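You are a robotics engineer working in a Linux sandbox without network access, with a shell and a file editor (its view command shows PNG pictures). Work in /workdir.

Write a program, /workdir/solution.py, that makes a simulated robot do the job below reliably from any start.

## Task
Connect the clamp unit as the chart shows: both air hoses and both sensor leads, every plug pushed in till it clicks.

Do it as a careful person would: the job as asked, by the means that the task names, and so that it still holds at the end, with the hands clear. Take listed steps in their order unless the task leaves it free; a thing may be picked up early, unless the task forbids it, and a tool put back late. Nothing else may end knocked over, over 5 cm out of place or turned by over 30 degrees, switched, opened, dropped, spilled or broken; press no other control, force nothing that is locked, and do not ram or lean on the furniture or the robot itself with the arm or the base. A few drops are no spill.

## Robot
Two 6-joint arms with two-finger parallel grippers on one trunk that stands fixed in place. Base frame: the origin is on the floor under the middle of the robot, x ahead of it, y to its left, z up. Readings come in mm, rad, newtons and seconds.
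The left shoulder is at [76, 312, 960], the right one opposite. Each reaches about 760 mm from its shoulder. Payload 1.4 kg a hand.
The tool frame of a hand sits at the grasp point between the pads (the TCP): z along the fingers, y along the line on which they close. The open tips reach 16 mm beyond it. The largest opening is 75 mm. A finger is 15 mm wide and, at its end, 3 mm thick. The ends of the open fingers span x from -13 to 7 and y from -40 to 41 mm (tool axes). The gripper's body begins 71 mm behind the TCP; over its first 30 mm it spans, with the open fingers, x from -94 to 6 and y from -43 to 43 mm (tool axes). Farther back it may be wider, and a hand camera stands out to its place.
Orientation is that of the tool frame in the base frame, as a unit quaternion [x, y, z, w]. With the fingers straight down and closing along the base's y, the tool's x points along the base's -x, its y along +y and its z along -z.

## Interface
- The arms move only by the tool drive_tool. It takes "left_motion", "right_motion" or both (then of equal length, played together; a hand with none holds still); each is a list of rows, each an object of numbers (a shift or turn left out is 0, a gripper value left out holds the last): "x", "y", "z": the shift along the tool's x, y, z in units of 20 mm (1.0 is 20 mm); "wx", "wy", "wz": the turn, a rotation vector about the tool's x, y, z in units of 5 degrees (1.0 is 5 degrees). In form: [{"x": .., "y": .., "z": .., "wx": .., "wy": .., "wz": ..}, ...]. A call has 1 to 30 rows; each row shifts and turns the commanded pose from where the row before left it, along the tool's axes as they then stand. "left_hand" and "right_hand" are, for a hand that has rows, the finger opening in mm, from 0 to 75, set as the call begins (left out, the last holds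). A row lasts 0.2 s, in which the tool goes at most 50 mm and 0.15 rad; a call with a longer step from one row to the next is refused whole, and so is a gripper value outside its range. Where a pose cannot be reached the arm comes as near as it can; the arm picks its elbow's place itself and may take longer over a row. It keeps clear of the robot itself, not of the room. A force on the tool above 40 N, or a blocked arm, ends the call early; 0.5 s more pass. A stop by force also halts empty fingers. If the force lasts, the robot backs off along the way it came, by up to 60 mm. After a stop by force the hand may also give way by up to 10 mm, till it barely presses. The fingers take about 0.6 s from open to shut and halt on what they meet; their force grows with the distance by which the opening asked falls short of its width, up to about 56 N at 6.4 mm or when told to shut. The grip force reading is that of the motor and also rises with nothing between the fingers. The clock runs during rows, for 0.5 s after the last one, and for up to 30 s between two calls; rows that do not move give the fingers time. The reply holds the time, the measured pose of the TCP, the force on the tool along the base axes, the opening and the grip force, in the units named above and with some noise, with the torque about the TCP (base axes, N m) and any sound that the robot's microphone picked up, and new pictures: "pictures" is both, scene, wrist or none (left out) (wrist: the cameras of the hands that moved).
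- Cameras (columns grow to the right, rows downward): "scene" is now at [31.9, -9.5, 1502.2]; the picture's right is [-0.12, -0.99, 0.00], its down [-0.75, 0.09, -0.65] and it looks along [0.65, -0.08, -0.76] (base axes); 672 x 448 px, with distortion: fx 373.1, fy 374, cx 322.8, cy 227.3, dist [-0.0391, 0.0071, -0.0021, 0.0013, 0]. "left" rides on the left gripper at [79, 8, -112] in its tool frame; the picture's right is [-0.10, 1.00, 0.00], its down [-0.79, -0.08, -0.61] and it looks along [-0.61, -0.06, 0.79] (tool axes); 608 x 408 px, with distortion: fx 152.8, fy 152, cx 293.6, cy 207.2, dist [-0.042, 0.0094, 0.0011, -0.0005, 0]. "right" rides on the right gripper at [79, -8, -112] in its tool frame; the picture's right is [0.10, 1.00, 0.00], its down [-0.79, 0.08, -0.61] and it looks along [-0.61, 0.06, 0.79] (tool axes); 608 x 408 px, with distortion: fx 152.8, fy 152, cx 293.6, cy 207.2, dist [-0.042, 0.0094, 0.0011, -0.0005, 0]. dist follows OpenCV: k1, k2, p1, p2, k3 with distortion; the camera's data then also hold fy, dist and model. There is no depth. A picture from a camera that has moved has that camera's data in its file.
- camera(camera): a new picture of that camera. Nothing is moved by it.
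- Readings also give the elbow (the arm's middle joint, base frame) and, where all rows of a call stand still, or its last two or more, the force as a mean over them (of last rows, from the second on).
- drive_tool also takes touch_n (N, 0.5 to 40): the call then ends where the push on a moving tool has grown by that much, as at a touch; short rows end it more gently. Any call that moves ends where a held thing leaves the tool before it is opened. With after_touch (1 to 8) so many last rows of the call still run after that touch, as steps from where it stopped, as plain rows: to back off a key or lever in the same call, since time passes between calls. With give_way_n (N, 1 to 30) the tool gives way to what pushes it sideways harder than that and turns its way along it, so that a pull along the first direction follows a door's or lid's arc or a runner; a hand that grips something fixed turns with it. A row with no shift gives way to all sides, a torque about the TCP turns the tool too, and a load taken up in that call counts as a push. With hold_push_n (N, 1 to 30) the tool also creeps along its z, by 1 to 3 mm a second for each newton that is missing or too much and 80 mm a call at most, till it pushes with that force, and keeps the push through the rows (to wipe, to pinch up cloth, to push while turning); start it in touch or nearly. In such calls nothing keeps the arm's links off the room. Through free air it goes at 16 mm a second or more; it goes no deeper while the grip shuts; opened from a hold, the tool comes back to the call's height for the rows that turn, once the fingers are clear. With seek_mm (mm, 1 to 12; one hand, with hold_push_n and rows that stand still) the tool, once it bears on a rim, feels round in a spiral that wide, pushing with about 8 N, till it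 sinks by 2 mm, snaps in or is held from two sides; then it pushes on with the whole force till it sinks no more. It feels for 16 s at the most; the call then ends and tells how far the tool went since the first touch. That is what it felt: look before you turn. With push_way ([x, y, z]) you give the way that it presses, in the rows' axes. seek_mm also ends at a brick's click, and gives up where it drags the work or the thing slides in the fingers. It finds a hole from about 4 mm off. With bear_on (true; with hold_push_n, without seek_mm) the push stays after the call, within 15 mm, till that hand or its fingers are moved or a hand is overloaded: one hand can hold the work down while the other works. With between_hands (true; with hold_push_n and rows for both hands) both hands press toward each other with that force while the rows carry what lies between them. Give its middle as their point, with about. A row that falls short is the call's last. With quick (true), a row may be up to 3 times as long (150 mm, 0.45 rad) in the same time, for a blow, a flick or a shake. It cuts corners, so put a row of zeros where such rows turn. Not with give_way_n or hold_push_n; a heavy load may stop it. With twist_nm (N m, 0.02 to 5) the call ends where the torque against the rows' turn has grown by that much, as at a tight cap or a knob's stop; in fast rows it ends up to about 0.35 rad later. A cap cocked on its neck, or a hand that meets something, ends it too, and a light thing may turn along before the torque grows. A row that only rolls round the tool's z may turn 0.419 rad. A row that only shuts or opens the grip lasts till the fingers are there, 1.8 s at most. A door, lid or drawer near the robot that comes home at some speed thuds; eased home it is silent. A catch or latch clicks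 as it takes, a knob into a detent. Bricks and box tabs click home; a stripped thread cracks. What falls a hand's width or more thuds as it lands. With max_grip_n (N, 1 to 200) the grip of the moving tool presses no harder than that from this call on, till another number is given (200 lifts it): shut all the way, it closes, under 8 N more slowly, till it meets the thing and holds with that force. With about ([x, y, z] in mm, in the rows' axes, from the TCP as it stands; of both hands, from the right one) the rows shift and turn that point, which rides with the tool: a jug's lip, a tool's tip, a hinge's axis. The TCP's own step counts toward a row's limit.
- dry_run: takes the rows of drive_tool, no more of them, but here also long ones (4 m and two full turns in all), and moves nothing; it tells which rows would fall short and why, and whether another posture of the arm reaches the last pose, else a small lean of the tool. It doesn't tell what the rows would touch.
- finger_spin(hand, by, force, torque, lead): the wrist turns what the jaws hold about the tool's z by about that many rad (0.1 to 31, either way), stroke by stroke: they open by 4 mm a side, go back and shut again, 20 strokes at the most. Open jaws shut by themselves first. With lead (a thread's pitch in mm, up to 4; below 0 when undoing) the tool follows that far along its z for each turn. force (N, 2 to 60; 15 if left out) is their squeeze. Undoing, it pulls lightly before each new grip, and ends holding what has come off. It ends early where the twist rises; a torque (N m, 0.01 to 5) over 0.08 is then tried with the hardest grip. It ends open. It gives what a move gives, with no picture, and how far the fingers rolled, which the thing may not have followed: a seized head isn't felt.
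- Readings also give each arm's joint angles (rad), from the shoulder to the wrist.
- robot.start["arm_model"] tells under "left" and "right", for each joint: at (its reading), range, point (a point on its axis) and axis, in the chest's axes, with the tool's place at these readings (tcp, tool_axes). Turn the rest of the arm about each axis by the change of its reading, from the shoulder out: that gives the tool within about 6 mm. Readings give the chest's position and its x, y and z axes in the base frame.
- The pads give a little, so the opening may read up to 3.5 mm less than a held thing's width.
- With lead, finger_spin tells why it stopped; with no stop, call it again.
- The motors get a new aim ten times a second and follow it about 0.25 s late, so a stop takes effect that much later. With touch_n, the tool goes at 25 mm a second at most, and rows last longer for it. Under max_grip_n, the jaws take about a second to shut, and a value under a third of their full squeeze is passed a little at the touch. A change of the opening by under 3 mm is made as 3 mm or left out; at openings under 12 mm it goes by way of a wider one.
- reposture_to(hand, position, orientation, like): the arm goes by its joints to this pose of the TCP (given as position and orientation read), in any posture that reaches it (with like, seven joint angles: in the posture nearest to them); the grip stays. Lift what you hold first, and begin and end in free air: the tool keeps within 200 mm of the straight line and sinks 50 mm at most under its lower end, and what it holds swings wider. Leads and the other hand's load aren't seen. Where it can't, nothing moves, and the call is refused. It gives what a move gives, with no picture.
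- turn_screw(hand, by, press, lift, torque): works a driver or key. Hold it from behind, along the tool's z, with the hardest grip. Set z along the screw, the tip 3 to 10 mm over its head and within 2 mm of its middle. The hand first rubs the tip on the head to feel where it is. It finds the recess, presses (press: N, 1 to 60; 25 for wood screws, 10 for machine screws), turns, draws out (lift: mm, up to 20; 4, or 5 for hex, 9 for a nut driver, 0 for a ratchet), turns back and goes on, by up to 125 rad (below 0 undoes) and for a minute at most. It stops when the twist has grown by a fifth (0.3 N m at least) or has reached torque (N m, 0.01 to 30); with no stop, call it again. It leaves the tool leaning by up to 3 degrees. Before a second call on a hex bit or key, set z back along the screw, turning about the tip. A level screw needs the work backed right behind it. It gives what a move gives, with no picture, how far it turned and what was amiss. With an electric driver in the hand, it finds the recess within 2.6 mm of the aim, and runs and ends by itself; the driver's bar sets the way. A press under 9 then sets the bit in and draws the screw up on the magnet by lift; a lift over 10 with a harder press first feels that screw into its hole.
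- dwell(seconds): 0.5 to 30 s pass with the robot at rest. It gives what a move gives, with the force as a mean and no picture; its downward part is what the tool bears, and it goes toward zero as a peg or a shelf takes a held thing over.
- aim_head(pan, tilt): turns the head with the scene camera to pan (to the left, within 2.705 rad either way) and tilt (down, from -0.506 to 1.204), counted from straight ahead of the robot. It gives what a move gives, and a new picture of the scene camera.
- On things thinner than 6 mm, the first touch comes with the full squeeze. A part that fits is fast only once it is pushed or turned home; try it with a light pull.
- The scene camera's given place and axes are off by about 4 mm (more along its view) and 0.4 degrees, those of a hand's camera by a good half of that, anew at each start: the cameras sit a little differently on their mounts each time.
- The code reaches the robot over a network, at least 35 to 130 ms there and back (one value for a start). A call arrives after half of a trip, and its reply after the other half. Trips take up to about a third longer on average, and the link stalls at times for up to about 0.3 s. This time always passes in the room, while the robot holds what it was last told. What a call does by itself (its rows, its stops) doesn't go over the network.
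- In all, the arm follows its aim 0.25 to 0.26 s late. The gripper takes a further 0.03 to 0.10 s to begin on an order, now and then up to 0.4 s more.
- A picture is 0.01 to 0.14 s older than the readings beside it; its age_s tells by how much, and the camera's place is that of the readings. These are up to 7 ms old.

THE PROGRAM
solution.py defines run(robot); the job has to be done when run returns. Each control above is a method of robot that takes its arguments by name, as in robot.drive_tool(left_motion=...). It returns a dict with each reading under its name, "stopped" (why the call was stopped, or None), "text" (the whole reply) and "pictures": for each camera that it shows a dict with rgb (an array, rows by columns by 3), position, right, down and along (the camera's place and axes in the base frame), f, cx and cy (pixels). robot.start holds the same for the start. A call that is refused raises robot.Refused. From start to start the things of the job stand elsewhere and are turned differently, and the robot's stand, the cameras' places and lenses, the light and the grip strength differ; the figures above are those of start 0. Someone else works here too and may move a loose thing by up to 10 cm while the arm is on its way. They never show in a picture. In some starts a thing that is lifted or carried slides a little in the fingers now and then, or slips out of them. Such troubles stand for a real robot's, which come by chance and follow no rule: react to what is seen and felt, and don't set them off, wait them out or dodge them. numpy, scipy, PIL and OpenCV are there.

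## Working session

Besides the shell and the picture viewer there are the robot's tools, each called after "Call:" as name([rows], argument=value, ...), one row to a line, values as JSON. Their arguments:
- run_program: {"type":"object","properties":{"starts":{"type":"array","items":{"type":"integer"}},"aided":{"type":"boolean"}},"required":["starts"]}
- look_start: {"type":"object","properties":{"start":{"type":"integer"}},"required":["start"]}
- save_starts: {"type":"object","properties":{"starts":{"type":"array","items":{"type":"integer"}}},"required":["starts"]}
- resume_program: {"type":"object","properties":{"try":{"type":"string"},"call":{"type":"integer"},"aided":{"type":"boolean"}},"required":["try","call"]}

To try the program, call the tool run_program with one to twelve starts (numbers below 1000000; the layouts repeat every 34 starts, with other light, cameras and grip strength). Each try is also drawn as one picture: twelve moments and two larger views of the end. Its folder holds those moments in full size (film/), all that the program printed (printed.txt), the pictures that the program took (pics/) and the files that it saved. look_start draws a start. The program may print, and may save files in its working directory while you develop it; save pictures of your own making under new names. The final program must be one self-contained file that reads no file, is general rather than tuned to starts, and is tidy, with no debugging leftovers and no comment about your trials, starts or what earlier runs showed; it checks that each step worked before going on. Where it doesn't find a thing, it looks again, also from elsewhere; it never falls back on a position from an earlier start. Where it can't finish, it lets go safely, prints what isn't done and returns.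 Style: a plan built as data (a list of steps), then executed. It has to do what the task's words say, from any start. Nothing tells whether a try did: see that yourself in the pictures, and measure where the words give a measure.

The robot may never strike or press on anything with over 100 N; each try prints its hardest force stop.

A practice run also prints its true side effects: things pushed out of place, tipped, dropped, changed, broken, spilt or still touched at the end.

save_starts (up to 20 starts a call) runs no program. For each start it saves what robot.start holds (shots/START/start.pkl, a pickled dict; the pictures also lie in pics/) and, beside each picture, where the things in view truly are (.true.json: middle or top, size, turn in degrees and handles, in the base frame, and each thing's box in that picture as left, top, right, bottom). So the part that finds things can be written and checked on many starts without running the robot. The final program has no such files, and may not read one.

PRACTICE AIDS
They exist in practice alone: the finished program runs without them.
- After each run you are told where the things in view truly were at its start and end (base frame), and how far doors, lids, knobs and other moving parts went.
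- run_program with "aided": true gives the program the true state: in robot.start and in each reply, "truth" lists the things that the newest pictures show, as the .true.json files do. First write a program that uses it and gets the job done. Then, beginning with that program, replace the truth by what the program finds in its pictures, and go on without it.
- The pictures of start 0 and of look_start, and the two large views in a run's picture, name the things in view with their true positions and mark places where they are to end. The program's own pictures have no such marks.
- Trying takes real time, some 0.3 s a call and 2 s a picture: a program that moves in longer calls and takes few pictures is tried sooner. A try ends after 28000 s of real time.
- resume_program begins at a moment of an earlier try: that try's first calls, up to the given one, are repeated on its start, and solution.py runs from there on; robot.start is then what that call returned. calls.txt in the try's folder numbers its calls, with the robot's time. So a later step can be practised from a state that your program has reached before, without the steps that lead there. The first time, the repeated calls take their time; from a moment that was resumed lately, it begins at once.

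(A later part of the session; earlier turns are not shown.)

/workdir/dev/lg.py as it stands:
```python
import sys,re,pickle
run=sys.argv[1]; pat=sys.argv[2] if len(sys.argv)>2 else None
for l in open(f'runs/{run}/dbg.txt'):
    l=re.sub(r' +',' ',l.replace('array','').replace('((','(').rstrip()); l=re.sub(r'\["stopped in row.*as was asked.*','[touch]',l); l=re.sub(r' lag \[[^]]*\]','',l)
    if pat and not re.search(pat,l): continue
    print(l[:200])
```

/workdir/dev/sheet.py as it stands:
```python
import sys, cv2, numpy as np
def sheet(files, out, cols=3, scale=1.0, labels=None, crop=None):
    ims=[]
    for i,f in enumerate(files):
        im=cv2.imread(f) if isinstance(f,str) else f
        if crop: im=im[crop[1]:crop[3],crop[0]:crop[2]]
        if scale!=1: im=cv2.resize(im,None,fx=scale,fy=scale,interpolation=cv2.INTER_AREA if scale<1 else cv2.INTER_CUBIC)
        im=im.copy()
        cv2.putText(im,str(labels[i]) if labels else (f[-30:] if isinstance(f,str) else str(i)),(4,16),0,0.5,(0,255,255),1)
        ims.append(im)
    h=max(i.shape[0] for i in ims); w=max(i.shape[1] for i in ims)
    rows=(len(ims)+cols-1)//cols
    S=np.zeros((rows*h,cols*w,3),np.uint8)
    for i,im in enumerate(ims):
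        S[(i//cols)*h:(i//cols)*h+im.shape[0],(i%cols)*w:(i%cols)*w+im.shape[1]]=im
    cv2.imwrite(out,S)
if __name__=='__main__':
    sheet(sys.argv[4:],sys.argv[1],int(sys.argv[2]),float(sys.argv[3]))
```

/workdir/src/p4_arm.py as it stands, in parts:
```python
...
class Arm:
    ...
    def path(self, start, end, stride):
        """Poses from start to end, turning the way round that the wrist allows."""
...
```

Call:
run_program(starts=[41,50,55,46,57,49], aided=true)

```text
start 41: the program ran to its end; ended at 540 s after 277 calls; force stops 0; side effects: none; picture: runs/018_start41/film.png
truly, at the start (base frame, mm): blue air hose middle [565.0, 444.0, 744.0]; blue hose plug middle [464.0, 468.0, 747.0], turned -82.0 degrees; blue hose plug middle [475.0, 392.0, 747.0], turned -82.0 degrees; black air hose middle [332.0, 275.0, 744.0]; black hose plug middle [335.0, 465.0, 747.0], turned -1.0 degrees; black hose plug middle [330.0, 86.0, 747.0], turned -1.0 degrees; yellow sensor lead middle [352.0, -205.0, 744.0]; yellow sensor plug middle [381.0, -18.0, 747.0], turned -9.0 degrees; yellow sensor plug middle [322.0, -393.0, 747.0], turned -9.0 degrees; green sensor lead middle [551.0, -463.0, 744.0]; green sensor plug middle [498.0, -373.0, 747.0], turned -128.0 degrees; green sensor plug middle [451.0, -433.0, 747.0], turned -128.0 degrees
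truly, at the end (base frame, mm): blue air hose middle [354.0, 201.0, 781.0]; blue hose plug middle [450.0, 155.0, 790.0], turned 90.0 degrees; blue hose plug middle [450.0, 245.0, 790.0], turned 90.0 degrees; black air hose middle [360.0, 186.0, 782.0]; black hose plug middle [449.0, 294.0, 790.0], turned -88.0 degrees; black hose plug middle [449.0, 80.0, 790.0], turned 90.0 degrees; yellow sensor lead middle [363.0, -99.0, 779.0]; yellow sensor plug middle [449.0, 10.0, 790.0], turned -88.0 degrees; yellow sensor plug middle [449.0, -210.0, 790.0], turned -89.0 degrees; green sensor lead middle [372.0, -170.0, 779.0]; green sensor plug middle [449.0, -85.0, 791.0], turned 91.0 degrees; green sensor plug middle [449.0, -255.0, 790.0], turned 90.0 degrees
seated 8 ['2', '4', 'OPEN', 'PART', 'SHUT', 'SWITCH', 'X2', 'X3']

start 50: the program ran to its end; ended at 623 s after 308 calls; force stops 0; side effects: none; picture: runs/018_start50/film.png
truly, at the start (base frame, mm): blue air hose middle [532.0, 237.0, 744.0]; blue hose plug middle [455.0, 299.0, 747.0], turned -113.0 degrees; blue hose plug middle [425.0, 230.0, 747.0], turned -113.0 degrees; black air hose middle [354.0, 47.0, 744.0]; black hose plug middle [314.0, 232.0, 747.0], turned 12.0 degrees; black hose plug middle [394.0, -138.0, 747.0], turned 12.0 degrees; yellow sensor lead middle [323.0, -283.0, 744.0]; yellow sensor plug middle [332.0, -94.0, 747.0], turned -3.0 degrees; yellow sensor plug middle [314.0, -472.0, 747.0], turned -3.0 degrees; green sensor lead middle [483.0, -576.0, 744.0]; green sensor plug middle [409.0, -504.0, 747.0], turned -113.0 degrees; green sensor plug middle [379.0, -574.0, 747.0], turned -113.0 degrees
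truly, at the end (base frame, mm): blue air hose middle [355.0, 42.0, 779.0]; blue hose plug middle [449.0, 5.0, 790.0], turned 89.0 degrees; blue hose plug middle [450.0, 95.0, 790.0], turned 90.0 degrees; black air hose middle [361.0, 37.0, 780.0]; black hose plug middle [450.0, 145.0, 790.0], turned -89.0 degrees; black hose plug middle [449.0, -70.0, 790.0], turned 90.0 degrees; yellow sensor lead middle [384.0, -225.0, 774.0]; yellow sensor plug middle [449.0, -140.0, 790.0], turned -90.0 degrees; yellow sensor plug middle [435.0, -365.0, 747.0], turned -136.0 degrees; green sensor lead middle [349.0, -343.0, 759.0]; green sensor plug middle [449.0, -405.0, 790.0], turned 90.0 degrees; green sensor plug middle [420.0, -235.0, 748.0], turned 124.0 degrees
green lead: the plug of the green lead is not where it was
green lead: the right arm: stopped in row 4 (right hand): the arm was blocked; the commanded pose is now the measured one
green lead: the plug of the green lead is not between the fingers
green lead: the plug of the green lead is not where it was
green lead: the plug of the green lead is not where it was
Not done: the green lead is not connected
seated 7 ['2', '4', 'OPEN', 'SHUT', 'SWITCH', 'X2', 'X3']

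start 55: the program ran to its end; ended at 505 s after 263 calls; force stops 0; side effects: none; picture: runs/018_start55/film.png
truly, at the start (base frame, mm): blue air hose middle [538.0, 346.0, 744.0]; blue hose plug middle [448.0, 397.0, 747.0], turned -98.0 degrees; blue hose plug middle [437.0, 322.0, 747.0], turned -98.0 degrees; black air hose middle [336.0, 152.0, 744.0]; black hose plug middle [312.0, 340.0, 747.0], turned 7.0 degrees; black hose plug middle [360.0, -36.0, 747.0], turned 7.0 degrees; yellow sensor lead middle [336.0, -348.0, 744.0]; yellow sensor plug middle [345.0, -159.0, 747.0], turned -3.0 degrees; yellow sensor plug middle [327.0, -538.0, 747.0], turned -3.0 degrees; green sensor lead middle [539.0, -483.0, 744.0]; green sensor plug middle [450.0, -428.0, 747.0], turned -101.0 degrees; green sensor plug middle [436.0, -503.0, 747.0], turned -101.0 degrees
truly, at the end (base frame, mm): blue air hose middle [354.0, 101.0, 781.0]; blue hose plug middle [449.0, 55.0, 790.0], turned 90.0 degrees; blue hose plug middle [449.0, 145.0, 790.0], turned 90.0 degrees; black air hose middle [360.0, 87.0, 781.0]; black hose plug middle [449.0, 194.0, 790.0], turned -88.0 degrees; black hose plug middle [449.0, -20.0, 790.0], turned 90.0 degrees; yellow sensor lead middle [362.0, -199.0, 778.0]; yellow sensor plug middle [449.0, -90.0, 790.0], turned -89.0 degrees; yellow sensor plug middle [449.0, -310.0, 790.0], turned -91.0 degrees; green sensor lead middle [371.0, -270.0, 778.0]; green sensor plug middle [449.0, -185.0, 790.0], turned 91.0 degrees; green sensor plug middle [449.0, -355.0, 790.0], turned 90.0 degrees
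seated 8 ['2', '4', 'OPEN', 'PART', 'SHUT', 'SWITCH', 'X2', 'X3']

start 46: the program ran to its end; ended at 508 s after 243 calls; force stops 0; side effects: none; picture: runs/018_start46/film.png
truly, at the start (base frame, mm): blue air hose middle [680.0, 328.0, 744.0]; blue hose plug middle [582.0, 363.0, 747.0], turned -88.0 degrees; blue hose plug middle [585.0, 287.0, 747.0], turned -88.0 degrees; black air hose middle [402.0, 175.0, 744.0]; black hose plug middle [367.0, 362.0, 747.0], turned 10.0 degrees; black hose plug middle [436.0, -11.0, 747.0], turned 10.0 degrees; yellow sensor lead middle [433.0, -363.0, 744.0]; yellow sensor plug middle [451.0, -175.0, 747.0], turned -5.0 degrees; yellow sensor plug middle [414.0, -552.0, 747.0], turned -5.0 degrees; green sensor lead middle [696.0, -454.0, 744.0]; green sensor plug middle [595.0, -480.0, 747.0], turned -55.0 degrees; green sensor plug middle [639.0, -542.0, 747.0], turned -55.0 degrees
truly, at the end (base frame, mm): blue air hose middle [404.0, 101.0, 781.0]; blue hose plug middle [499.0, 55.0, 790.0], turned 90.0 degrees; blue hose plug middle [499.0, 145.0, 790.0], turned 89.0 degrees; black air hose middle [410.0, 87.0, 782.0]; black hose plug middle [500.0, 194.0, 790.0], turned -89.0 degrees; black hose plug middle [499.0, -20.0, 790.0], turned 90.0 degrees; yellow sensor lead middle [412.0, -199.0, 779.0]; yellow sensor plug middle [499.0, -90.0, 790.0], turned -90.0 degrees; yellow sensor plug middle [499.0, -310.0, 790.0], turned -89.0 degrees; green sensor lead middle [696.0, -454.0, 744.0]; green sensor plug middle [595.0, -480.0, 747.0], turned -55.0 degrees; green sensor plug middle [639.0, -542.0, 747.0], turned -55.0 degrees
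green lead: the plug of the green lead is not between the fingers
green lead: the plug of the green lead is not between the fingers
green lead: the plug of the green lead is not between the fingers
green lead: the plug of the green lead is not between the fingers
green lead: the plug of the green lead is not between the fingers
green lead: the plug of the green lead is not between the fingers
green lead: the plug of the green lead is not between the fingers
Not done: the green lead is not connected
seated 6 ['2', '4', 'OPEN', 'SHUT', 'SWITCH', 'X2']

start 57: the program ran to its end; ended at 539 s after 266 calls; force stops 0; side effects: none; picture: runs/018_start57/film.png
truly, at the start (base frame, mm): blue air hose middle [525.0, 321.0, 744.0]; blue hose plug middle [427.0, 354.0, 747.0], turned -87.0 degrees; blue hose plug middle [431.0, 278.0, 747.0], turned -87.0 degrees; black air hose middle [367.0, 143.0, 744.0]; black hose plug middle [319.0, 326.0, 747.0], turned 15.0 degrees; black hose plug middle [415.0, -41.0, 747.0], turned 15.0 degrees; yellow sensor lead middle [399.0, -391.0, 744.0]; yellow sensor plug middle [421.0, -203.0, 747.0], turned -7.0 degrees; yellow sensor plug middle [377.0, -579.0, 747.0], turned -7.0 degrees; green sensor lead middle [551.0, -572.0, 744.0]; green sensor plug middle [459.0, -525.0, 747.0], turned -96.0 degrees; green sensor plug middle [451.0, -600.0, 747.0], turned -96.0 degrees; connection chart middle [690.0, -251.0, 903.0], turned -90.0 degrees
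truly, at the end (base frame, mm): blue air hose middle [354.0, 51.0, 781.0]; blue hose plug middle [449.0, 5.0, 790.0], turned 90.0 degrees; blue hose plug middle [449.0, 95.0, 790.0], turned 90.0 degrees; black air hose middle [360.0, 37.0, 782.0]; black hose plug middle [449.0, 144.0, 790.0], turned -89.0 degrees; black hose plug middle [449.0, -70.0, 790.0], turned 90.0 degrees; yellow sensor lead middle [362.0, -249.0, 779.0]; yellow sensor plug middle [449.0, -140.0, 790.0], turned -89.0 degrees; yellow sensor plug middle [449.0, -360.0, 790.0], turned -90.0 degrees; green sensor lead middle [372.0, -319.0, 777.0]; green sensor plug middle [449.0, -235.0, 790.0], turned 90.0 degrees; green sensor plug middle [449.0, -405.0, 790.0], turned 89.0 degrees
seated 8 ['2', '4', 'OPEN', 'PART', 'SHUT', 'SWITCH', 'X2', 'X3']

start 49: the program ran to its end; ended at 761 s after 399 calls; force stops 0; side effects: none; picture: runs/018_start49/film.png
truly, at the start (base frame, mm): blue air hose middle [551.0, 416.0, 744.0]; blue hose plug middle [491.0, 501.0, 747.0], turned -123.0 degrees; blue hose plug middle [450.0, 437.0, 747.0], turned -123.0 degrees; black air hose middle [325.0, 171.0, 744.0]; black hose plug middle [339.0, 360.0, 747.0], turned -4.0 degrees; black hose plug middle [312.0, -18.0, 747.0], turned -4.0 degrees; yellow sensor lead middle [333.0, -120.0, 744.0]; yellow sensor plug middle [339.0, 69.0, 747.0], turned -2.0 degrees; yellow sensor plug middle [327.0, -310.0, 747.0], turned -2.0 degrees; green sensor lead middle [592.0, -367.0, 744.0]; green sensor plug middle [489.0, -357.0, 747.0], turned -74.0 degrees; green sensor plug middle [510.0, -430.0, 747.0], turned -74.0 degrees
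truly, at the end (base frame, mm): blue air hose middle [337.0, 184.0, 764.0]; blue hose plug middle [449.0, 155.0, 790.0], turned 91.0 degrees; blue hose plug middle [396.0, 280.0, 747.0], turned 126.0 degrees; black air hose middle [360.0, 186.0, 780.0]; black hose plug middle [449.0, 294.0, 790.0], turned -89.0 degrees; black hose plug middle [449.0, 80.0, 790.0], turned 90.0 degrees; yellow sensor lead middle [367.0, -98.0, 768.0]; yellow sensor plug middle [449.0, 10.0, 790.0], turned -89.0 degrees; yellow sensor plug middle [449.0, -210.0, 790.0], turned -91.0 degrees; green sensor lead middle [388.0, -167.0, 784.0]; green sensor plug middle [449.0, -255.0, 790.0], turned 89.0 degrees; green sensor plug middle [449.0, -85.0, 791.0], turned 96.0 degrees
black hose: the plug did not click into socket OPEN
blue hose: the plug of the blue hose is not between the fingers
blue hose: the plug of the blue hose is not between the fingers
blue hose: the plug of the blue hose is not between the fingers
blue hose: the plug of the blue hose is not between the fingers
blue hose: the plug of the blue hose is not between the fingers
blue hose: the plug of the blue hose is not between the fingers
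Not done: the blue hose is not connected
seated 7 ['2', 'OPEN', 'PART', 'SHUT', 'SWITCH', 'X2', 'X3']
```

```bash
cd /workdir; for s in 41 50 55 46 57 49; do stat -c '%y' runs/018_start$s/c003_scene.pk runs/018_start$s/dbg.txt | cut -c12-19 | tr '\n' ' '; echo; done; python3 dev/lg.py 018_start50 '^(?! (feel|push|down))' | cut -c1-160 | awk '/found yellow/{f=1} f' | sed -n '12,200p' | grep -v -e shut -e ' held'
```

```text
19:03:01 19:20:34 
19:02:26 19:24:16 
19:02:28 19:20:01 
19:03:04 19:18:52 
19:02:27 19:20:22 
19:02:28 19:28:15 
 eased [13.53 1.14 0.24] [ 1.62 0.45 -0.85] True
 found yellow lead [([-140. , -280.2, 7.2, -0.2, -73.6]), 0.92), ([-69.5, -24. , 7.2, -0. , 19.5]), 0.82), ([-101. , -35.8, 7.2, 0. , -158.4]), 0.76)]
 truth [([-18., -13., 50.]), -90.0, 90), ([-144., -288., 7.]), 16.0, 90)]
plan yellow lead X2 right False 28.0 0.0 [ 0. inf]
95 hover 0.73 t 197.2 at [-141.59 -268.61 82.51] F [0.0, -0.1, 0.5] w 34.6 0.0 []
 found yellow lead [([-139.8, -281.7, 7.6, -1.2, -74.5]), 0.97)]
99 touch 0.77 sunk -2.2 t 202.2 at [-142.01 -274. 18.68] F [1.0, 1.5, 5.3] w 34.5 0.2 [touch]
 between [-140.9 -280.1 7.2 0.1 -75. ] 0.96 miss [-0.9 0.7 -0. 0.1 -0.4 -0.9]
104 front 0.65 tip [-5.68 0.95 0.34] t 213.6 at [ -43.71 -229.62 59.8 ] F [-2.5, -0.3, -0.1] w 12.6 59.8 []
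 eased [13.57 1.13 1.51] [ 4.13 -0.91 -6.9 ] True
 found blue hose [([-34. , 357. , 7.2, 0.4, 157.7]), 0.92), ([ -3.8, 426.3, 7.2, 0.3, 157.4]), 0.92)]
 truth [([ -9., 426., 7.]), -113.0, 90), ([-40., 357., 7.]), -113.0, 90)]
plan blue hose None left True 28.0 0.0 [inf inf 12. inf inf 16.]
turn round to [-40. 437. 7.2 -0. -88.7]
122 hover 0.63 t 249.1 at [-32.95 359.4 83.22] F [-0.3, -0.7, 1.3] w 35.4 0.1 []
 found blue hose [([-34.7, 358.4, 7.4, 1.5, 156.7]), 0.96)]
125 touch 0.60 sunk 0.4 t 253.2 at [-37.58 359.85 16.22] F [-1.5, -1.3, 5.5] w 35.4 0.1 [touch]
 between [-34.2 358.2 7.3 0.3 156.6] 0.88 miss [ 1.8 -0.9 0.1 0.5 0.1 -0.9]
 found blue hose [([-34.7, 435.6, 7.2, 0.4, -91.2]), 0.92), ([-117.9, 440.9, 7.2, 0.6, -96.2]), 0.92)]
 truth [([-121., 437., 7.]), -6.0, 90), ([-37., 431., 7.]), 0.0, 90)]
plan blue hose 4 left False 28.0 0.0 [ 0. 22.5 12. 17.08 4.58 16. ]
135 hover 0.47 t 279.3 at [-31.41 447.69 81.7 ] F [-0.1, -0.1, 1.1] w 34.6 0.0 []
 found blue hose [([-34.8, 440. , 7.6, 0.3, -91. ]), 0.96)]
139 touch 0.66 sunk 1.2 t 284.7 at [-34.53 447.31 15.47] F [-0.9, 0.9, 0.4] w 34.5 0.2 [touch]
 between [-36.2 437.9 7.1 0.3 -90.1] 0.95 miss [-1.7 -1.9 -0.1 0.4 -0.2 0.4]
145 front 0.69 tip [-6.48 -0.51 -0.16] t 301.5 at [-47.27 224.64 59.05] F [-0.8, 0.2, 0.6] w 12.6 60.2 []
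 eased [13.56 -1.85 1.9 ] [ 1.76 -0.92 -5.16] True
resync [ 6.3 -1.9 -1.3 0.2 -0.8 1. ]
 found blue hose [([-30.5, 186. , 7.2, -0.2, 17.6]), 0.93)]
 truth [([-31., 185., 7.]), 108.0, 90), ([-16., 222., 50.]), 90.0, 90)]
plan blue hose SHUT left False 35.0 9.0 [2.54 inf]
169 hover 0.56 t 343.6 at [-52.97 181.18 79.54] F [-0.6, 0.2, 1.7] w 34.6 0.0 []
 found blue hose [([-32.2, 186.9, 7.3, 0. , 17.1]), 0.96)]
172 touch 0.54 sunk -0.1 t 347.3 at [-41.37 181.49 16.4 ] F [-1.8, -1.2, 4.6] w 34.6 0.1 [touch]
 between [-32.1 186.4 7.2 0.1 17.2] 0.92 miss [ 0.9 0.6 -0. -0.1 0.4 0.2]
177 front 0.67 tip [-6.21 -2.3 -0.94] t 357.2 at [-47.53 133.58 58.23] F [-0.9, 1.6, 0.1] w 13.3 60.1 []
 eased [13.17 -1.74 1.48] [ 0.66 0.65 -6.5 ] True
resync [ 3.4 2.4 4.9 0. 1. -0.8]
 found green lead [([ -81.4, -443.8, 7.2, 0.6, 158.6]), 0.94), ([ -51.3, -373.9, 7.2, 0.6, 158.1]), 0.93)]
 truth [([ -60., -377., 7.]), -113.0, 90), ([ -90., -447., 7.]), -113.0, 90)]
plan green lead None right True 28.0 0.0 [inf inf 16. inf inf 12.]
turn round to [ -20. -433.9 7.2 -0. 45.9]
197 hover 0.65 t 396.7 at [ -49.39 -364.74 84.7 ] F [-0.2, -0.9, 1.3] w 34.6 0.0 []
 found green lead [([ -49.4, -374.5, 7.3, 0.6, 157.2]), 0.96)]
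200 touch 0.65 sunk -0.8 t 400.8 at [ -50.46 -373.49 17.52] F [0.4, 1.5, 5.6] w 34.5 0.1 [touch]
 between [ -49.4 -375.4 7.1 -0.1 162.4] 0.89 miss [-0.3 -2. -0.1 -0.1 0. 5. ]
 found green lead [([ -10.6, -423.9, 7.2, 0.1, 55.1]), 0.95), ([-128.1, -393.3, 7.2, 0.4, 78.4]), 0.95)]
 truth [([ -14., -424., 7.]), 148.0, 90), ([-134., -393., 7.]), 172.0, 90)]
plan green lead X3 right False 28.0 0.0 [ 5. 17. 17.92 5.41 10.91 12. ]
210 hover 0.82 t 427.9 at [ -9.65 -423.32 85.37] F [0.2, 0.9, 0.5] w 34.6 0.0 []
 found green lead [([ -11.1, -423.2, 7.3, -0.4, 57.8]), 0.97)]
214 touch 0.93 sunk -2.0 t 433.3 at [ -11.54 -427.65 18.73] F [-1.0, -0.6, 2.8] w 34.6 0.1 [touch]
 between [ -11.6 -425.3 6.9 0.5 57.2] 0.92 miss [-4.3 -3.8 -0.2 -0.8 0.8 -0.4]
219 touch 0.95 sunk -2.6 t 438.5 at [ -16.4 -433.32 19.27] F [-2.5, 1.3, 1.0] w 34.6 0.0 [touch]
 between [ -12.2 -426.1 6.9 0.6 57.7] 0.92 miss [ 0. 1. -0.2 -0.8 0.5 0. ]
224 front 0.66 tip [-5.74 0.64 0.99] t 450.8 at [ -45.62 -274.97 60.32] F [-1.5, 0.9, 0.0] w 12.6 59.8 []
 eased [13.75 1.83 1.71] [ 1.13 -0.69 -4.81] True
resync [ 6.8 2.4 -1.5 1.1 -0.7 0. ]
 found green lead [([ -53.4, -224.7, 7.2, 0.7, 179.1]), 0.89), ([-172.8, -274.2, 7.1, -0.2, 136.6]), 0.83), ([-117.9, -302.3, 7.2, 0. , -10.8]), 0.79)]
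 truth [([ -19., -278., 50.]), 90.0, 90), ([ -39., -230., 7.]), 83.0, 90)]
242 inspect 0.67 t 482.0 at [ -89.85 -224.37 140.09] F [1.4, -1.0, 1.3] w 74.6 0.0 []
 found green lead [([ -50.7, -287.8, 7. , 0.1, 5.8]), 0.82), ([ -89.3, -292.6, 6.8, 0.3, 7.8]), 0.73), ([ -74.2, -222.1, 6.6, 0.4, -4.6]), 0.73)]
243 inspect 0.68 t 485.1 at [-205.08 -277.51 140.55] F [1.8, -0.3, -0.5] w 74.6 0.1 []
 found green lead [([ -89.5, -220.7, 7.2, -0.4, -1.2]), 0.84), ([ -89.3, -289.6, 7.2, -0.5, 5.2]), 0.78), ([-172.1, -263.6, 7. , -1.3, 137.4]), 0.77)]
244 inspect 0.75 t 487.6 at [-153.45 -303.73 139.67] F [-1.7, 0.6, -0.4] w 74.6 0.0 []
 found green lead [([ -39.2, -225.3, 7.3, -0.2, -8.5]), 0.96), ([ -80.5, -281.7, 7.1, -0.2, 10.2]), 0.75), ([-105.1, -286.2, 6.9, -0.2, 0.7]), 0.75)]
plan green lead PART right False 28.0 0.0 [3.6 inf]
245 hover 0.65 t 491.6 at [ -55.34 -221.42 81.66] F [-0.5, -1.5, 1.3] w 34.6 0.0 []
 found green lead []
TROUBLE the plug of the green lead is not where it was
 found green lead [([ -53.4, -224.7, 7.2, 0.7, 179.6]), 0.89), ([-169.2, -280.1, 7.1, -0.1, 145.6]), 0.82), ([-118.2, -302.4, 7.2, 0. , -11.3]), 0.78)]
 truth [([ -19., -278., 50.]), 90.0, 90), ([ -39., -230., 7.]), 83.0, 90)]
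248 inspect 0.65 t 498.2 at [ -88.46 -223.12 141.26] F [-0.5, 0.2, 0.7] w 74.6 0.1 []
 found green lead [([ -44.3, -287.6, 6.9, 0.2, 5.2]), 0.84), ([ -77.8, -221.4, 6.5, 0.6, -3.4]), 0.77), ([-115.3, -296.6, 6.6, -0.1, -4.1]), 0.73)]
249 inspect 0.70 t 501.2 at [-202.43 -284.24 140.35] F [2.2, 0.1, 0.1] w 74.6 0.0 []
 found green lead [([ -68.1, -223.5, 7.2, -0.3, -7.2]), 0.87), ([-112.4, -290.4, 7.1, -0.4, -9.3]), 0.78), ([ -93.9, -289.5, 7.2, -0.6, 2.3]), 0.77)]
plan green lead PART right False 28.0 0.0 [3.21 inf]
250 hover 0.69 t 505.5 at [ -84.78 -221.14 79.9 ] F [-0.8, -1.0, 1.2] w 34.6 0.0 []
 found green lead [([ -44.4, -227.4, 6.4, 1.6, -13. ]), 0.88)]
253 touch 0.64 sunk -0.2 t 509.3 at [ -52.84 -226.51 17.02] F [-2.0, 1.4, 5.9] w 34.5 0.1 [touch]
 between [ -41.8 -226.4 7. 0.6 -10.2] 0.93 miss [ 3.5 2. -0.2 -0.2 -0.4 2.9]
258 front 0.55 tip [-12.98 -14.33 -6.64] t 520.7 at [ -54.37 -113.9 54.29] F [-3.3, -13.4, 1.0] w 12.7 60.4 []
 eased [29.27 41.87 26.16] [-2.05 -0.85 -0.02] False
271 front 0.58 tip [-3.68 3.8 3.91] t 544.5 at [ -45.94 -103.35 62.63] F [-0.8, -0.9, -0.2] w 12.6 60.6 []
TROUBLE the right arm: stopped in row 4 (right hand): the arm was blocked; the commanded pose is now the measured one
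resync [ 1.7 2.1 -4.6 0.2 -1.8 -1. ]
 found green lead [([-154.7, -240.2, 7.2, -0.2, 136.5]), 0.79), ([ -39.8, -111. , 7.2, -0.3, 31.9]), 0.79), ([-122.7, -266.9, 7.2, 0. , -35.1]), 0.76)]
 truth [([ -19., -278., 50.]), 90.0, 90), ([ -43., -114., 8.]), 121.0, 89)]
291 inspect 0.67 t 574.9 at [-191.4 -240.75 139.54] F [1.8, -2.1, 0.4] w 74.6 0.1 ['stops so far: 1']
 found green lead [([ -72.7, -269.8, 7.3, -0.8, -11.4]), 0.8), ([-161.3, -220.4, 7. , -0.8, 126.6]), 0.77), ([-142.2, -243.7, 6.9, -0. , -48.1]), 0.74)]
292 inspect 0.70 t 578.0 at [ -74.68 -109.93 137.52] F [-2.0, -1.0, -0.4] w 74.6 0.0 ['stops so far: 1']
 found green lead [([ -57.3, -122. , 6.8, 0.2, 28.8]), 0.8)]
293 inspect 0.71 t 581.7 at [-157.55 -266.98 138.78] F [0.2, -0.2, -0.4] w 74.6 0.1 ['stops so far: 1']
 found green lead [([ -83.4, -265.6, 7. , -0.3, -12.2]), 0.78), ([-127.9, -252.8, 6.8, 0.3, -34.7]), 0.76), ([-111.2, -259.5, 6.9, -0.2, -23.5]), 0.75)]
295 inspect 0.72 t 589.5 at [-119.29 -2.21 142.57] F [-2.0, 4.2, -1.1] w 75.0 0.0 ['stops so far: 1']
 found green lead [([ -41.5, -113.8, 7.3, -0.2, 31.8]), 0.93)]
plan green lead PART right False 35.0 0.0 [0.88 inf]
297 hover 0.56 t 598.0 at [ -57.43 -118.82 79.16] F [0.1, 0.5, 0.3] w 34.6 0.0 ['stops so far: 1']
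 found green lead [([ -41.7, -111.2, 6.9, 0.9, 29.8]), 0.97)]
300 touch 0.54 sunk -0.7 t 602.2 at [ -50.74 -116.13 16.54] F [-2.5, -0.3, 3.6] w 34.5 0.0 ['stops so far: 1', "stopped in row 5 (right hand): the force on the 
 between [ -62. -115.8 6.7 2. 19.9] 0.63 miss [-20. -2.8 -0.5 -0.5 -0.1 -10. ]
TROUBLE the plug of the green lead is not between the fingers
 found green lead [([ -45.7, -107.2, 7.2, 0.1, 30.3]), 0.92), ([ -38.1, -297.1, 7.2, -0.1, -15.5]), 0.85), ([-121.2, -267.5, 7.2, 0.1, -34.5]), 0.75)]
 truth [([ -19., -278., 50.]), 90.0, 90), ([ -47., -108., 8.]), 124.0, 89)]
plan green lead PART right False 35.0 0.0 [0.88 inf]
303 hover 0.56 t 610.7 at [ -62.73 -113.26 81.9 ] F [-0.1, -0.3, 0.2] w 34.6 0.0 ['stops so far: 1']
 found green lead [([ -54.5, -112.3, 5.1, 8. , 31.6]), 0.8)]
TROUBLE the plug of the green lead is not where it was
 found green lead [([ -45.5, -107.1, 7.2, 0.1, 30. ]), 0.91), ([ -38.2, -297.1, 7.2, -0.1, -16.1]), 0.85), ([ -63.5, -291.5, 7.1, -0.1, 171. ]), 0.74)]
 truth [([ -19., -278., 50.]), 90.0, 90), ([ -47., -108., 8.]), 124.0, 89)]
plan green lead PART right False 35.0 0.0 [0.88 inf]
306 hover 0.58 t 618.6 at [ -61.96 -112.66 82.59] F [0.5, 0.0, 1.6] w 34.6 0.1 ['stops so far: 1']
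 found green lead [([ -55.6, -112.9, 5.2, 6.6, 31.3]), 0.81)]
TROUBLE the plug of the green lead is not where it was
```

```bash
cd /workdir; cat > dev/pic.py <<'E'
"""pic.py RUN cols scale n1 n2 ... : the pictures of these calls (or 'scene' for all head pictures), cropped."""
import glob,os,sys,cv2
sys.path.insert(0,'dev')
from sheet import sheet
def index(run):
    run='runs/'+run; pics={c:sorted(glob.glob(f'{run}/pics/*_{c}.png'),key=lambda f:int(os.path.basename(f).split('_')[0]))[1:] for c in ('left','right','scene')}; m={}
    for f in sorted(glob.glob(f'{run}/c*.pk'),key=lambda f:int(os.path.basename(f)[1:].split('_')[0])):
        n,c=os.path.basename(f)[1:-3].split('_'); m[int(n)]=pics[c].pop(0)
    return m
def crop(f):
    im=cv2.imread(f)
    return im[110:330,90:590] if 'scene' in f else cv2.resize(cv2.rotate(im,cv2.ROTATE_180)[110:290,170:460],None,fx=1.22,fy=1.22,interpolation=cv2.INTER_CUBIC)
if __name__=='__main__':
    ims=[];lab=[]
    for a in sys.argv[3:]:
        if 'start' in a: m=index(a); run=a; continue
        for n in ([k for k in m if 'scene' in m[k]] if a=='scene' else [max(k for k in m if 'scene' in m[k] and k<=int(a[1:]))] if a[0]=='s' else [int(a)]):
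            ims.append(crop(m[n])); lab.append(run[9:]+':'+str(n))
    sheet(ims,'tmp/a.png',int(sys.argv[1]),float(sys.argv[2]),lab)
E
python3 dev/pic.py 3 1.0 018_start50 s197 s210 s242 245 250 258 s291 300 s400 018_start41 s400 018_start55 s400 018_start57 s400
```

```text
(no output)
```

View /workdir/tmp/a.png

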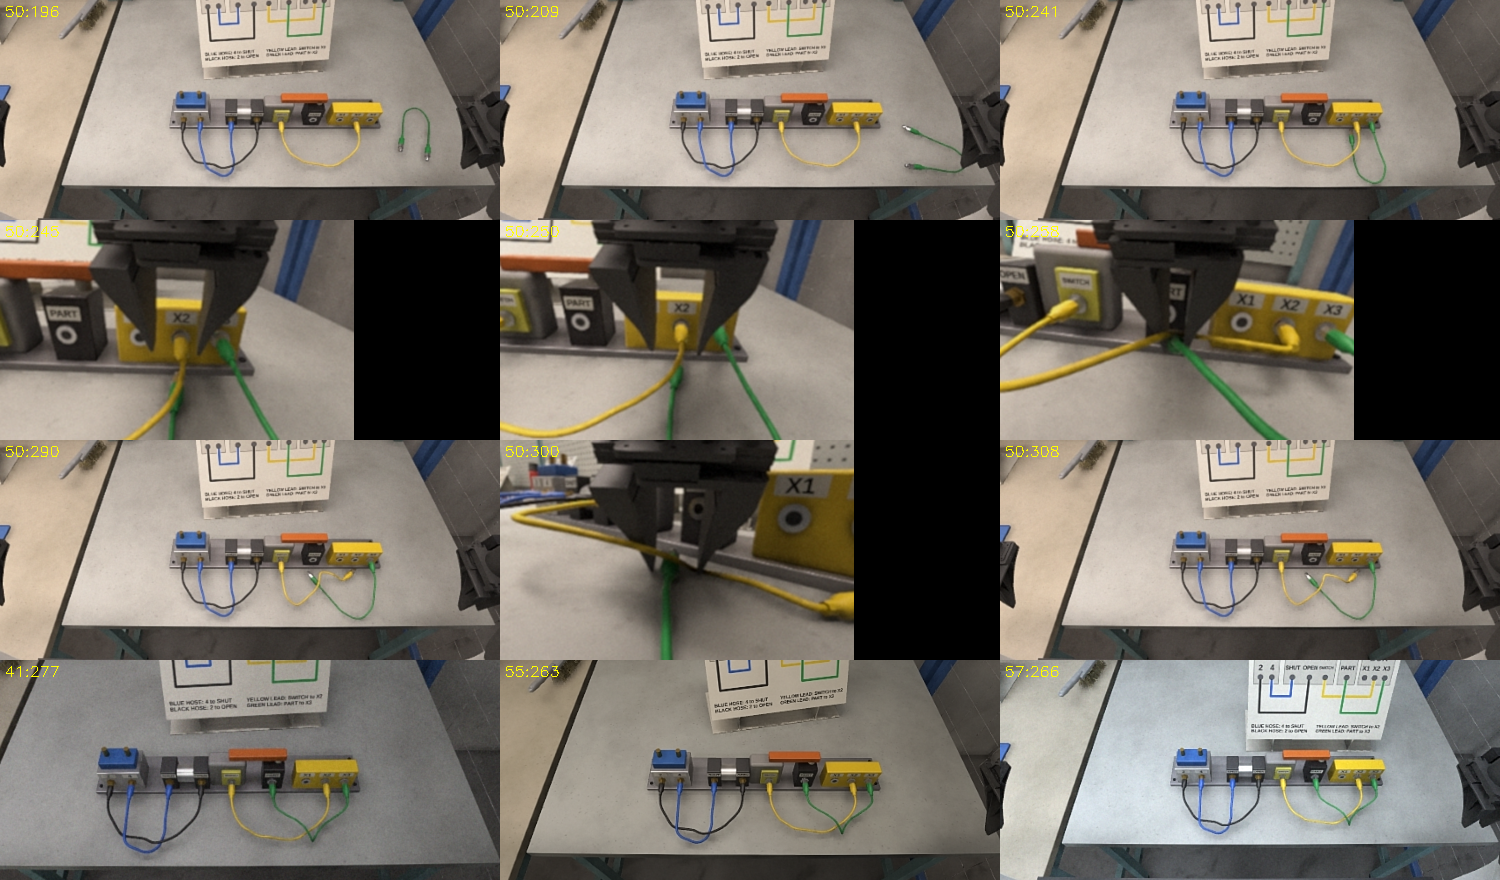

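```bash
cd /workdir; python3 dev/lg.py 018_start46 '^(?! (feel|push))' | cut -c1-160 | awk '/found green/{f=1} f' | head -14; echo; python3 dev/lg.py 018_start49 '^(?! (feel|push|down))' | cut -c1-150 | head -42 | tail -38;  python3 dev/lg.py 018_start49 '^(?! (feel|push|down))' | cut -c1-150 | awk '/found blue/{f=1} f' | head -32 | grep -v shut
```

```text
 found green lead [([ 85.6, -398.6, 7.2, 0.2, -144. ]), 0.95), ([ 129.8, -460.2, 7.2, 0.1, -145.1]), 0.95)]
 truth [([ 86., -397., 7.]), -55.0, 90), ([ 130., -459., 7.]), -55.0, 90)]
plan green lead None right True 35.0 0.0 [ inf inf 13.18 inf inf inf]
turn round to [ -40. -478.6 7.2 -0. 57.4]
198 hover 0.45 t 392.0 at [ 85.79 -400.12 87.75] F [-1.0, 0.4, 1.2] w 34.5 0.0 []
 found green lead [([ 90.2, -396.2, 7.3, 0.5, -144.8]), 0.96)]
 down -11.4 [-1.9 0.3 3.8]
201 touch 0.37 sunk -2.7 t 396.1 at [ 90.42 -395.7 18.96] F [-1.9, 0.3, 3.8] w 34.5 0.0 [touch]
 between [ 90.9 -394.6 7.2 -0. -140.9] 0.61 miss [-1.9 -0.9 0. -0.2 0.6 2.9]
TROUBLE the plug of the green lead is not between the fingers
resync [ 8. -1.2 -7.9 0.6 -1.3 0.8]
 found green lead [([ 129.9, -460.3, 7.2, 0.1, -145.1]), 0.95), ([ 85.8, -398.3, 7.2, 0.2, -143.8]), 0.95)]
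 truth [([ 86., -397., 7.]), -55.0, 90), ([ 130., -459., 7.]), -55.0, 90)]
plan green lead None right True 35.0 0.0 [ inf inf inf inf inf 13.23]

8 learn 0.82 [-0.9 6.2 1.2 1.9 0.4 -0.3] t 26.4 at [ -87.98 -230.5 130.14] F [0.1, 0.1, -1.3] w 35.0 0.1 []
 found black hose [([-124.9, 334.3, 7.2, -0.7, 85.7]), 0.93), ([-150.5, -33.1, 7.2, -0.3, -93. ]), 0.92)]
 truth [([-125., 334., 7.]), -4.0, 90), ([-151., -44., 7.]), -4.0, 90)]
plan black hose OPEN left False 28.0 0.0 [30. 4. 17.78 0. 30. 12. ]
11 hover 0.74 t 36.7 at [-150.52 -20.58 80.93] F [0.1, 0.6, 1.8] w 35.0 0.1 []
 found black hose [([-151.1, -34.8, 6.8, -0.9, -94.4]), 0.93)]
14 touch 0.58 sunk -4.4 t 40.6 at [-149.4 -26.91 21.09] F [0.0, 0.4, 5.1] w 34.8 0.0 [touch]
 between [-149. -25.3 7.3 0.1 -96. ] 0.93 miss [ 1. 8.8 0.1 0. 0.3 -2. ]
19 touch 0.60 sunk -1.4 t 46.0 at [-149.95 -17.87 18.02] F [-0.5, 1.4, -0.2] w 35.0 0.0 [touch]
 between [-149.6 -28.4 7.5 -0.8 -97.3] 0.92 miss [ 1.4 -3.6 0.3 0.6 -0.2 -1. ]
20 shut t 48.1 at [-149.45 -18.47 18.21] F [-0.6, 0.9, 0.6] w 12.7 52.8 []
 held [-5.14 0. 13.3 ] [-0.88 -0. 0.47]
24 front 0.77 tip [-5.49 0.38 2.62] t 58.1 at [-47.66 60.14 61.37] F [-1.4, -0.1, 0.6] w 12.5 53.2 []
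 true held [ 6. -6. -1.] 92.0 90
 eased [ 0.64 -0.07 -0.97] [-0.62 0.08 -3.12] False
44 front 0.79 tip [-5.99 -0.44 4.84] t 86.8 at [-48.18 59.39 63.76] F [-1.8, 0.8, 0.4] w 12.5 53.0 []
 true held [ 6. -6. 0.] 100.0 94
 eased [-0.18 0.05 0.06] [-0.14 0.36 -4.62] False
64 front 0.78 tip [-6.54 1.66 -1.78] t 116.0 at [-48.83 61.17 56.95] F [-1.5, 0.7, 1.3] w 12.5 52.8 []
 true held [ 6. -6. 0.] 98.0 93
 eased [-1.05 -0.07 -2.76] [-1.76 0.36 -2.65] False
84 front 0.79 tip [-5.8 0.21 7.04] t 145.0 at [-48.32 59.82 66.18] F [-1.9, 2.4, -0.3] w 12.5 52.8 []
 true held [ 5. -6. 0.] 107.0 97
 eased [-4.73 -0.05 -0.04] [-0.52 0.42 -2.38] False
TROUBLE the plug did not click into socket OPEN
 found black hose [([-141.3, 334.5, 7.2, -0.6, 111.4]), 0.95), ([-58.3, -21. , 7.2, 0.3, -85.3]), 0.93)]
 truth [([-144., 334., 7.]), 23.0, 90), ([-58., -33., 7.]), 4.0, 90)]
plan black hose OPEN left False 28.0 0.0 [30.9 4.9 16. 0. 30. 12. ]
109 hover 0.68 t 191.7 at [-58.44 -10.15 81.9 ] F [-0.6, 0.0, 1.3] w 34.6 0.0 []
 found black hose [([-57.9, -21.1, 6.8, -0.7, -87.1]), 0.94)]
112 touch 0.53 sunk -0.2 t 195.7 at [-58.36 -13.42 17.06] F [1.8, 0.3, 4.4] w 34.8 0.1 [touch]
 between [-57.1 -17.7 7.5 -0.8 -88.9] 0.93 miss [ 1. 2.9 0.3 -0. -0. -1.7]
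113 shut t 197.8 at [-57.25 -14.12 17.55] F [-1.6, 0.3, 0.1] w 12.5 53.2 []
 held [ 0.18 0. 10.34] [-0.89 -0. 0.46]
117 front 0.78 tip [-5.29 0.17 2.75] t 206.8 at [-41.68 59.6 61.46] F [-0.6, 0.4, -0.3] w 12.5 53.2 []
 true held [ 4. -6. -1.] 90.0 90
 eased [-3.45 -0.24 -1.26] [-2.44 0.07 -2.17] False
137 front 0.79 tip [-7.68 1.92 1.94] t 236.0 at [-43.65 61.63 60.93] F [-2.0, 0.2, -0.2] w 12.5 53.6 []
 found blue hose [([ 31.8, 480.2, 7.2, 0.5, 148. ]), 0.94), ([ -9.8, 416.4, 7.2, 0.6, 146.8]), 0.94), ([133. , 310.2, 7.2, 0.6, 87.3]), 0.77)]
 truth [([ 27., 475., 7.]), -123.0, 90), ([-14., 411., 7.]), -123.0, 90)]
plan blue hose SHUT left False 28.0 -18.0 [21.05 8.55 16. inf inf 12. ]
243 hover 0.00 t 440.1 at [ 33.92 473.7 84.34] F [-1.0, 0.0, 0.5] w 35.5 0.1 []
 found blue hose [([ 29. , 479.6, 7.9, -1.6, 146.4]), 0.96)]
247 touch 0.00 sunk -1.1 t 445.4 at [ 33.86 474.36 17.76] F [-0.8, -1.3, 2.4] w 35.5 0.9 [touch]
 between [ 30.5 477.9 7.2 -0.3 145.6] 0.95 miss [ 1.2 -2.4 -0. -0.3 0. -1.5]
 held [ 0.18 0. 10.72] [-0.88 0. 0.47]
254 front 0.64 tip [-5.17 -0.03 0.55] t 465.5 at [-41.38 135.57 59.45] F [-2.1, 0.5, 0.8] w 12.5 52.6 []
 true held [-1. -7. -0.] 89.0 93
 eased [13.95 0.03 3.44] [ 3.05 -1.03 -12. ] True
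 found blue hose [([-72.1, 259. , 7.2, -0.4, 36. ]), 0.95)]
 truth [([-15., 129., 50.]), 91.0, 89), ([-70., 255., 7.]), 126.0, 90)]
plan blue hose 4 left False 42.0 0.0 [1.75 inf]
277 hover 0.58 t 507.3 at [-85.31 250.19 78.44] F [-0.2, 0.3, 0.9] w 34.6 0.1 []
 found blue hose [([-71.7, 259.8, 7.2, 1.3, 36.3]), 0.96)]
280 touch 0.53 sunk -0.6 t 511.2 at [-81.56 252.61 16.11] F [-2.4, -2.6, 4.5] w 34.6 0.0 [touch]
 between [-76.4 256.6 7.2 0. 36.6] 0.0 miss [-3.7 -2.3 0. -0.6 0.2 0. ]
TROUBLE the plug of the blue hose is not between the fingers
 found blue hose [([-71.8, 259. , 7.2, -0.1, 36.4]), 0.95)]
 truth [([-15., 129., 50.]), 91.0, 89), ([-70., 255., 7.]), 127.0, 90)]
plan blue hose 4 left False 42.0 0.0 [1.75 inf]
283 hover 0.56 t 520.4 at [-86.52 249.01 80.63] F [-0.9, -0.7, 1.2] w 34.6 0.1 []
 found blue hose [([-71.1, 260. , 7.1, 1.4, 36.7]), 0.96)]
286 touch 0.54 sunk -0.6 t 524.3 at [-82.02 253.59 16.14] F [-4.0, -3.3, 6.9] w 34.6 0.0 [touch]
 between [-76.2 257.3 7.2 0. 38.1] 0.0 miss [-2.8 -2.5 0. -0.5 0.3 1.5]
TROUBLE the plug of the blue hose is not between the fingers
resync [ 4.1 -3.2 3.2 -0.3 0.6 0.3]
 found blue hose [([-71.7, 258.7, 7.2, -0.1, 36.4]), 0.95)]
 truth [([-15., 129., 50.]), 91.0, 90), ([-70., 254., 7.]), 127.0, 90)]
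plan blue hose 4 left False 42.0 0.0 [1.76 inf]
```

```bash
cd /workdir; python3 dev/pic.py 4 1.05 018_start46 198 201 018_start49 14 19 20 24 44 84 112 117 277 280; python3 dev/lg.py 018_start49 '(feel|push|front)' | cut -c1-100 | head -24;  grep -h 'true held' runs/018*/dbg.txt | tr -s ' ' | sed 's/true held//' | tr '\n' '|'; cat runs/018_start49/calls.txt | head -5
```

```text
24 front 0.77 tip [-5.49 0.38 2.62] t 58.1 at [-47.66 60.14 61.37] F [-1.4, -0.1, 0.6] w 12.5 53.2 [
 feel [-5.14 0.08 0.85] [-2.96 0.67 1.46]
 feel [-5.19 0.3 0.64] [-5.06 0.54 3.73]
 feel [-5.27 0.57 -0.11] [-6.19 0.96 6.59]
 feel [-4.93 0.69 -0.52] [-4.6 -0.97 6.48]
 feel [-5.27 0.95 -1.29] [-7.49 0.73 6.85]
 feel [-5.14 1.18 -2.19] [-7.46 0.05 6.6 ]
 feel [-4.82 1.29 -2.61] [-5.95 -1.4 6.63]
 feel [-3.23 0.88 -2.02] [-5.58 0.72 1.81]
 feel [-3.28 0.48 -2.04] [-5.92 1.29 2.69]
 feel [-2.88 0.42 -1.62] [-5.33 1.94 0.46]
 push 6 [-2.49 1.12 -1.47] [-4.3 -2. 3.53] [ 0. -0.1 0.2] []
 push 8 [-1.24 0.61 -0.79] [-9.34 2.14 0.05] [0. 0.3 0. ] []
 push 10 [-0.85 1.43 -0.79] [-10.37 0.77 0.16] [-0. 0.3 -0.1] []
 push 12 [ 0.79 1.65 -0.6 ] [-12.24 -0.14 -0.51] [-0.1 0.4 -0.2] []
44 front 0.79 tip [-5.99 -0.44 4.84] t 86.8 at [-48.18 59.39 63.76] F [-1.8, 0.8, 0.4] w 12.5 53.0 [
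 feel [-6.36 1.06 2.06] [-1.61 1.02 0.38]
 feel [-6.31 1.3 1.4 ] [-3.58 1.09 0.98]
 feel [-6.4 1.22 1.09] [-4.41 1.51 1.03]
 feel [-4.53 0.89 -0.86] [-1.97 -0.1 0.22]
 feel [-4.7 0.19 -0.3 ] [-2.84 0.7 -2.22]
 feel [-4.51 0.77 -0.4 ] [-2.38 -0.29 -2.01]
 feel [-4.44 0.37 -0.1 ] [-3. 1.86 -2.86]
 feel [-4.68 -0.38 0.09] [-3.32 1.34 -2.27]
  [ 6. 5. -1.] 91.0 90|  [6. 6. 0.] -90.0 90|  [6. 5. 1.] -90.0 90|  [1. 6. 1.] -87.0 91|  [-0. 6. 1.] -91.0 90|  [5. 5. 0.] 89.0 90|  [3. 6. 1.] 90.0 91|  [-0. 6. 1.] 90.0 91|  [-0. 6. 1.] 90.0 90|  [ 5. 3. -0.] 91.0 91|  [5. 3. 0.] -90.0 90|  [ 2. 3. -0.] -87.0 91|  [ 4. 3. -0.] -91.0 90|  [ 3. 3. -0.] 90.0 91|  [2. 2. 1.] 90.0 91|  [ 6. -6. -1.] 92.0 90|  [ 6. -6. 0.] 100.0 94|  [ 6. -6. 0.] 98.0 93|  [ 5. -6. 0.] 107.0 97|  [ 4. -6. -1.] 90.0 90|  [ 4. -7. -1.] 88.0 89|  [ 2. -6. -0.] -90.0 90|  [-1. -6. -1.] -87.0 91|  [ 0. -5. 0.] -94.0 91|  [-1. -7. -0.] 89.0 93|  [ 0. -6. -1.] 90.0 91|  [ 2. -6. 1.] 98.0 87|  [-1. -3. 0.] 92.0 90|  [ 1. -4. 1.] -90.0 90|  [-5. -4. -0.] -86.0 91|  [-5. -4. -0.] 92.0 91|  [-2. -4. -0.] 90.0 91|  [-3. -3. 0.] 90.0 90|  [-5. -4. 0.] 90.0 91|  [-3. -6. -7.] 142.0 56|  [-3. -4. -7.] 140.0 58|  [ 1. 4. -1.] 90.0 90|  [1. 4. 0.] -89.0 90|  [-1. 4. -1.] -86.0 92|  [-0. 5. -1.] -92.0 91|  [ 0. 4. -0.] 89.0 91|  [-1. 4. 1.] 90.0 91|  [-1. 4. -1.] 90.0 91|  [-1. 4. -1.] 90.0 90|  [-9. 5. 0.] 91.0 90|  [-11. 4. 0.] -90.0 90|  [-12. 5. 0.] -86.0 92|  [-11. 5. -1.] -92.0 91|  [-12. 4. 0.] 89.0 91|  [-14. 5. 0.] 90.0 90|  [-10. 4. -0.] 90.0 91|  [-12. 5. -0.] 90.0 90|1 2.9 s drive_tool
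2 5.8 s drive_tool
3 7.0 s aim_head
4 14.0 s drive_tool
5 17.0 s drive_tool
```

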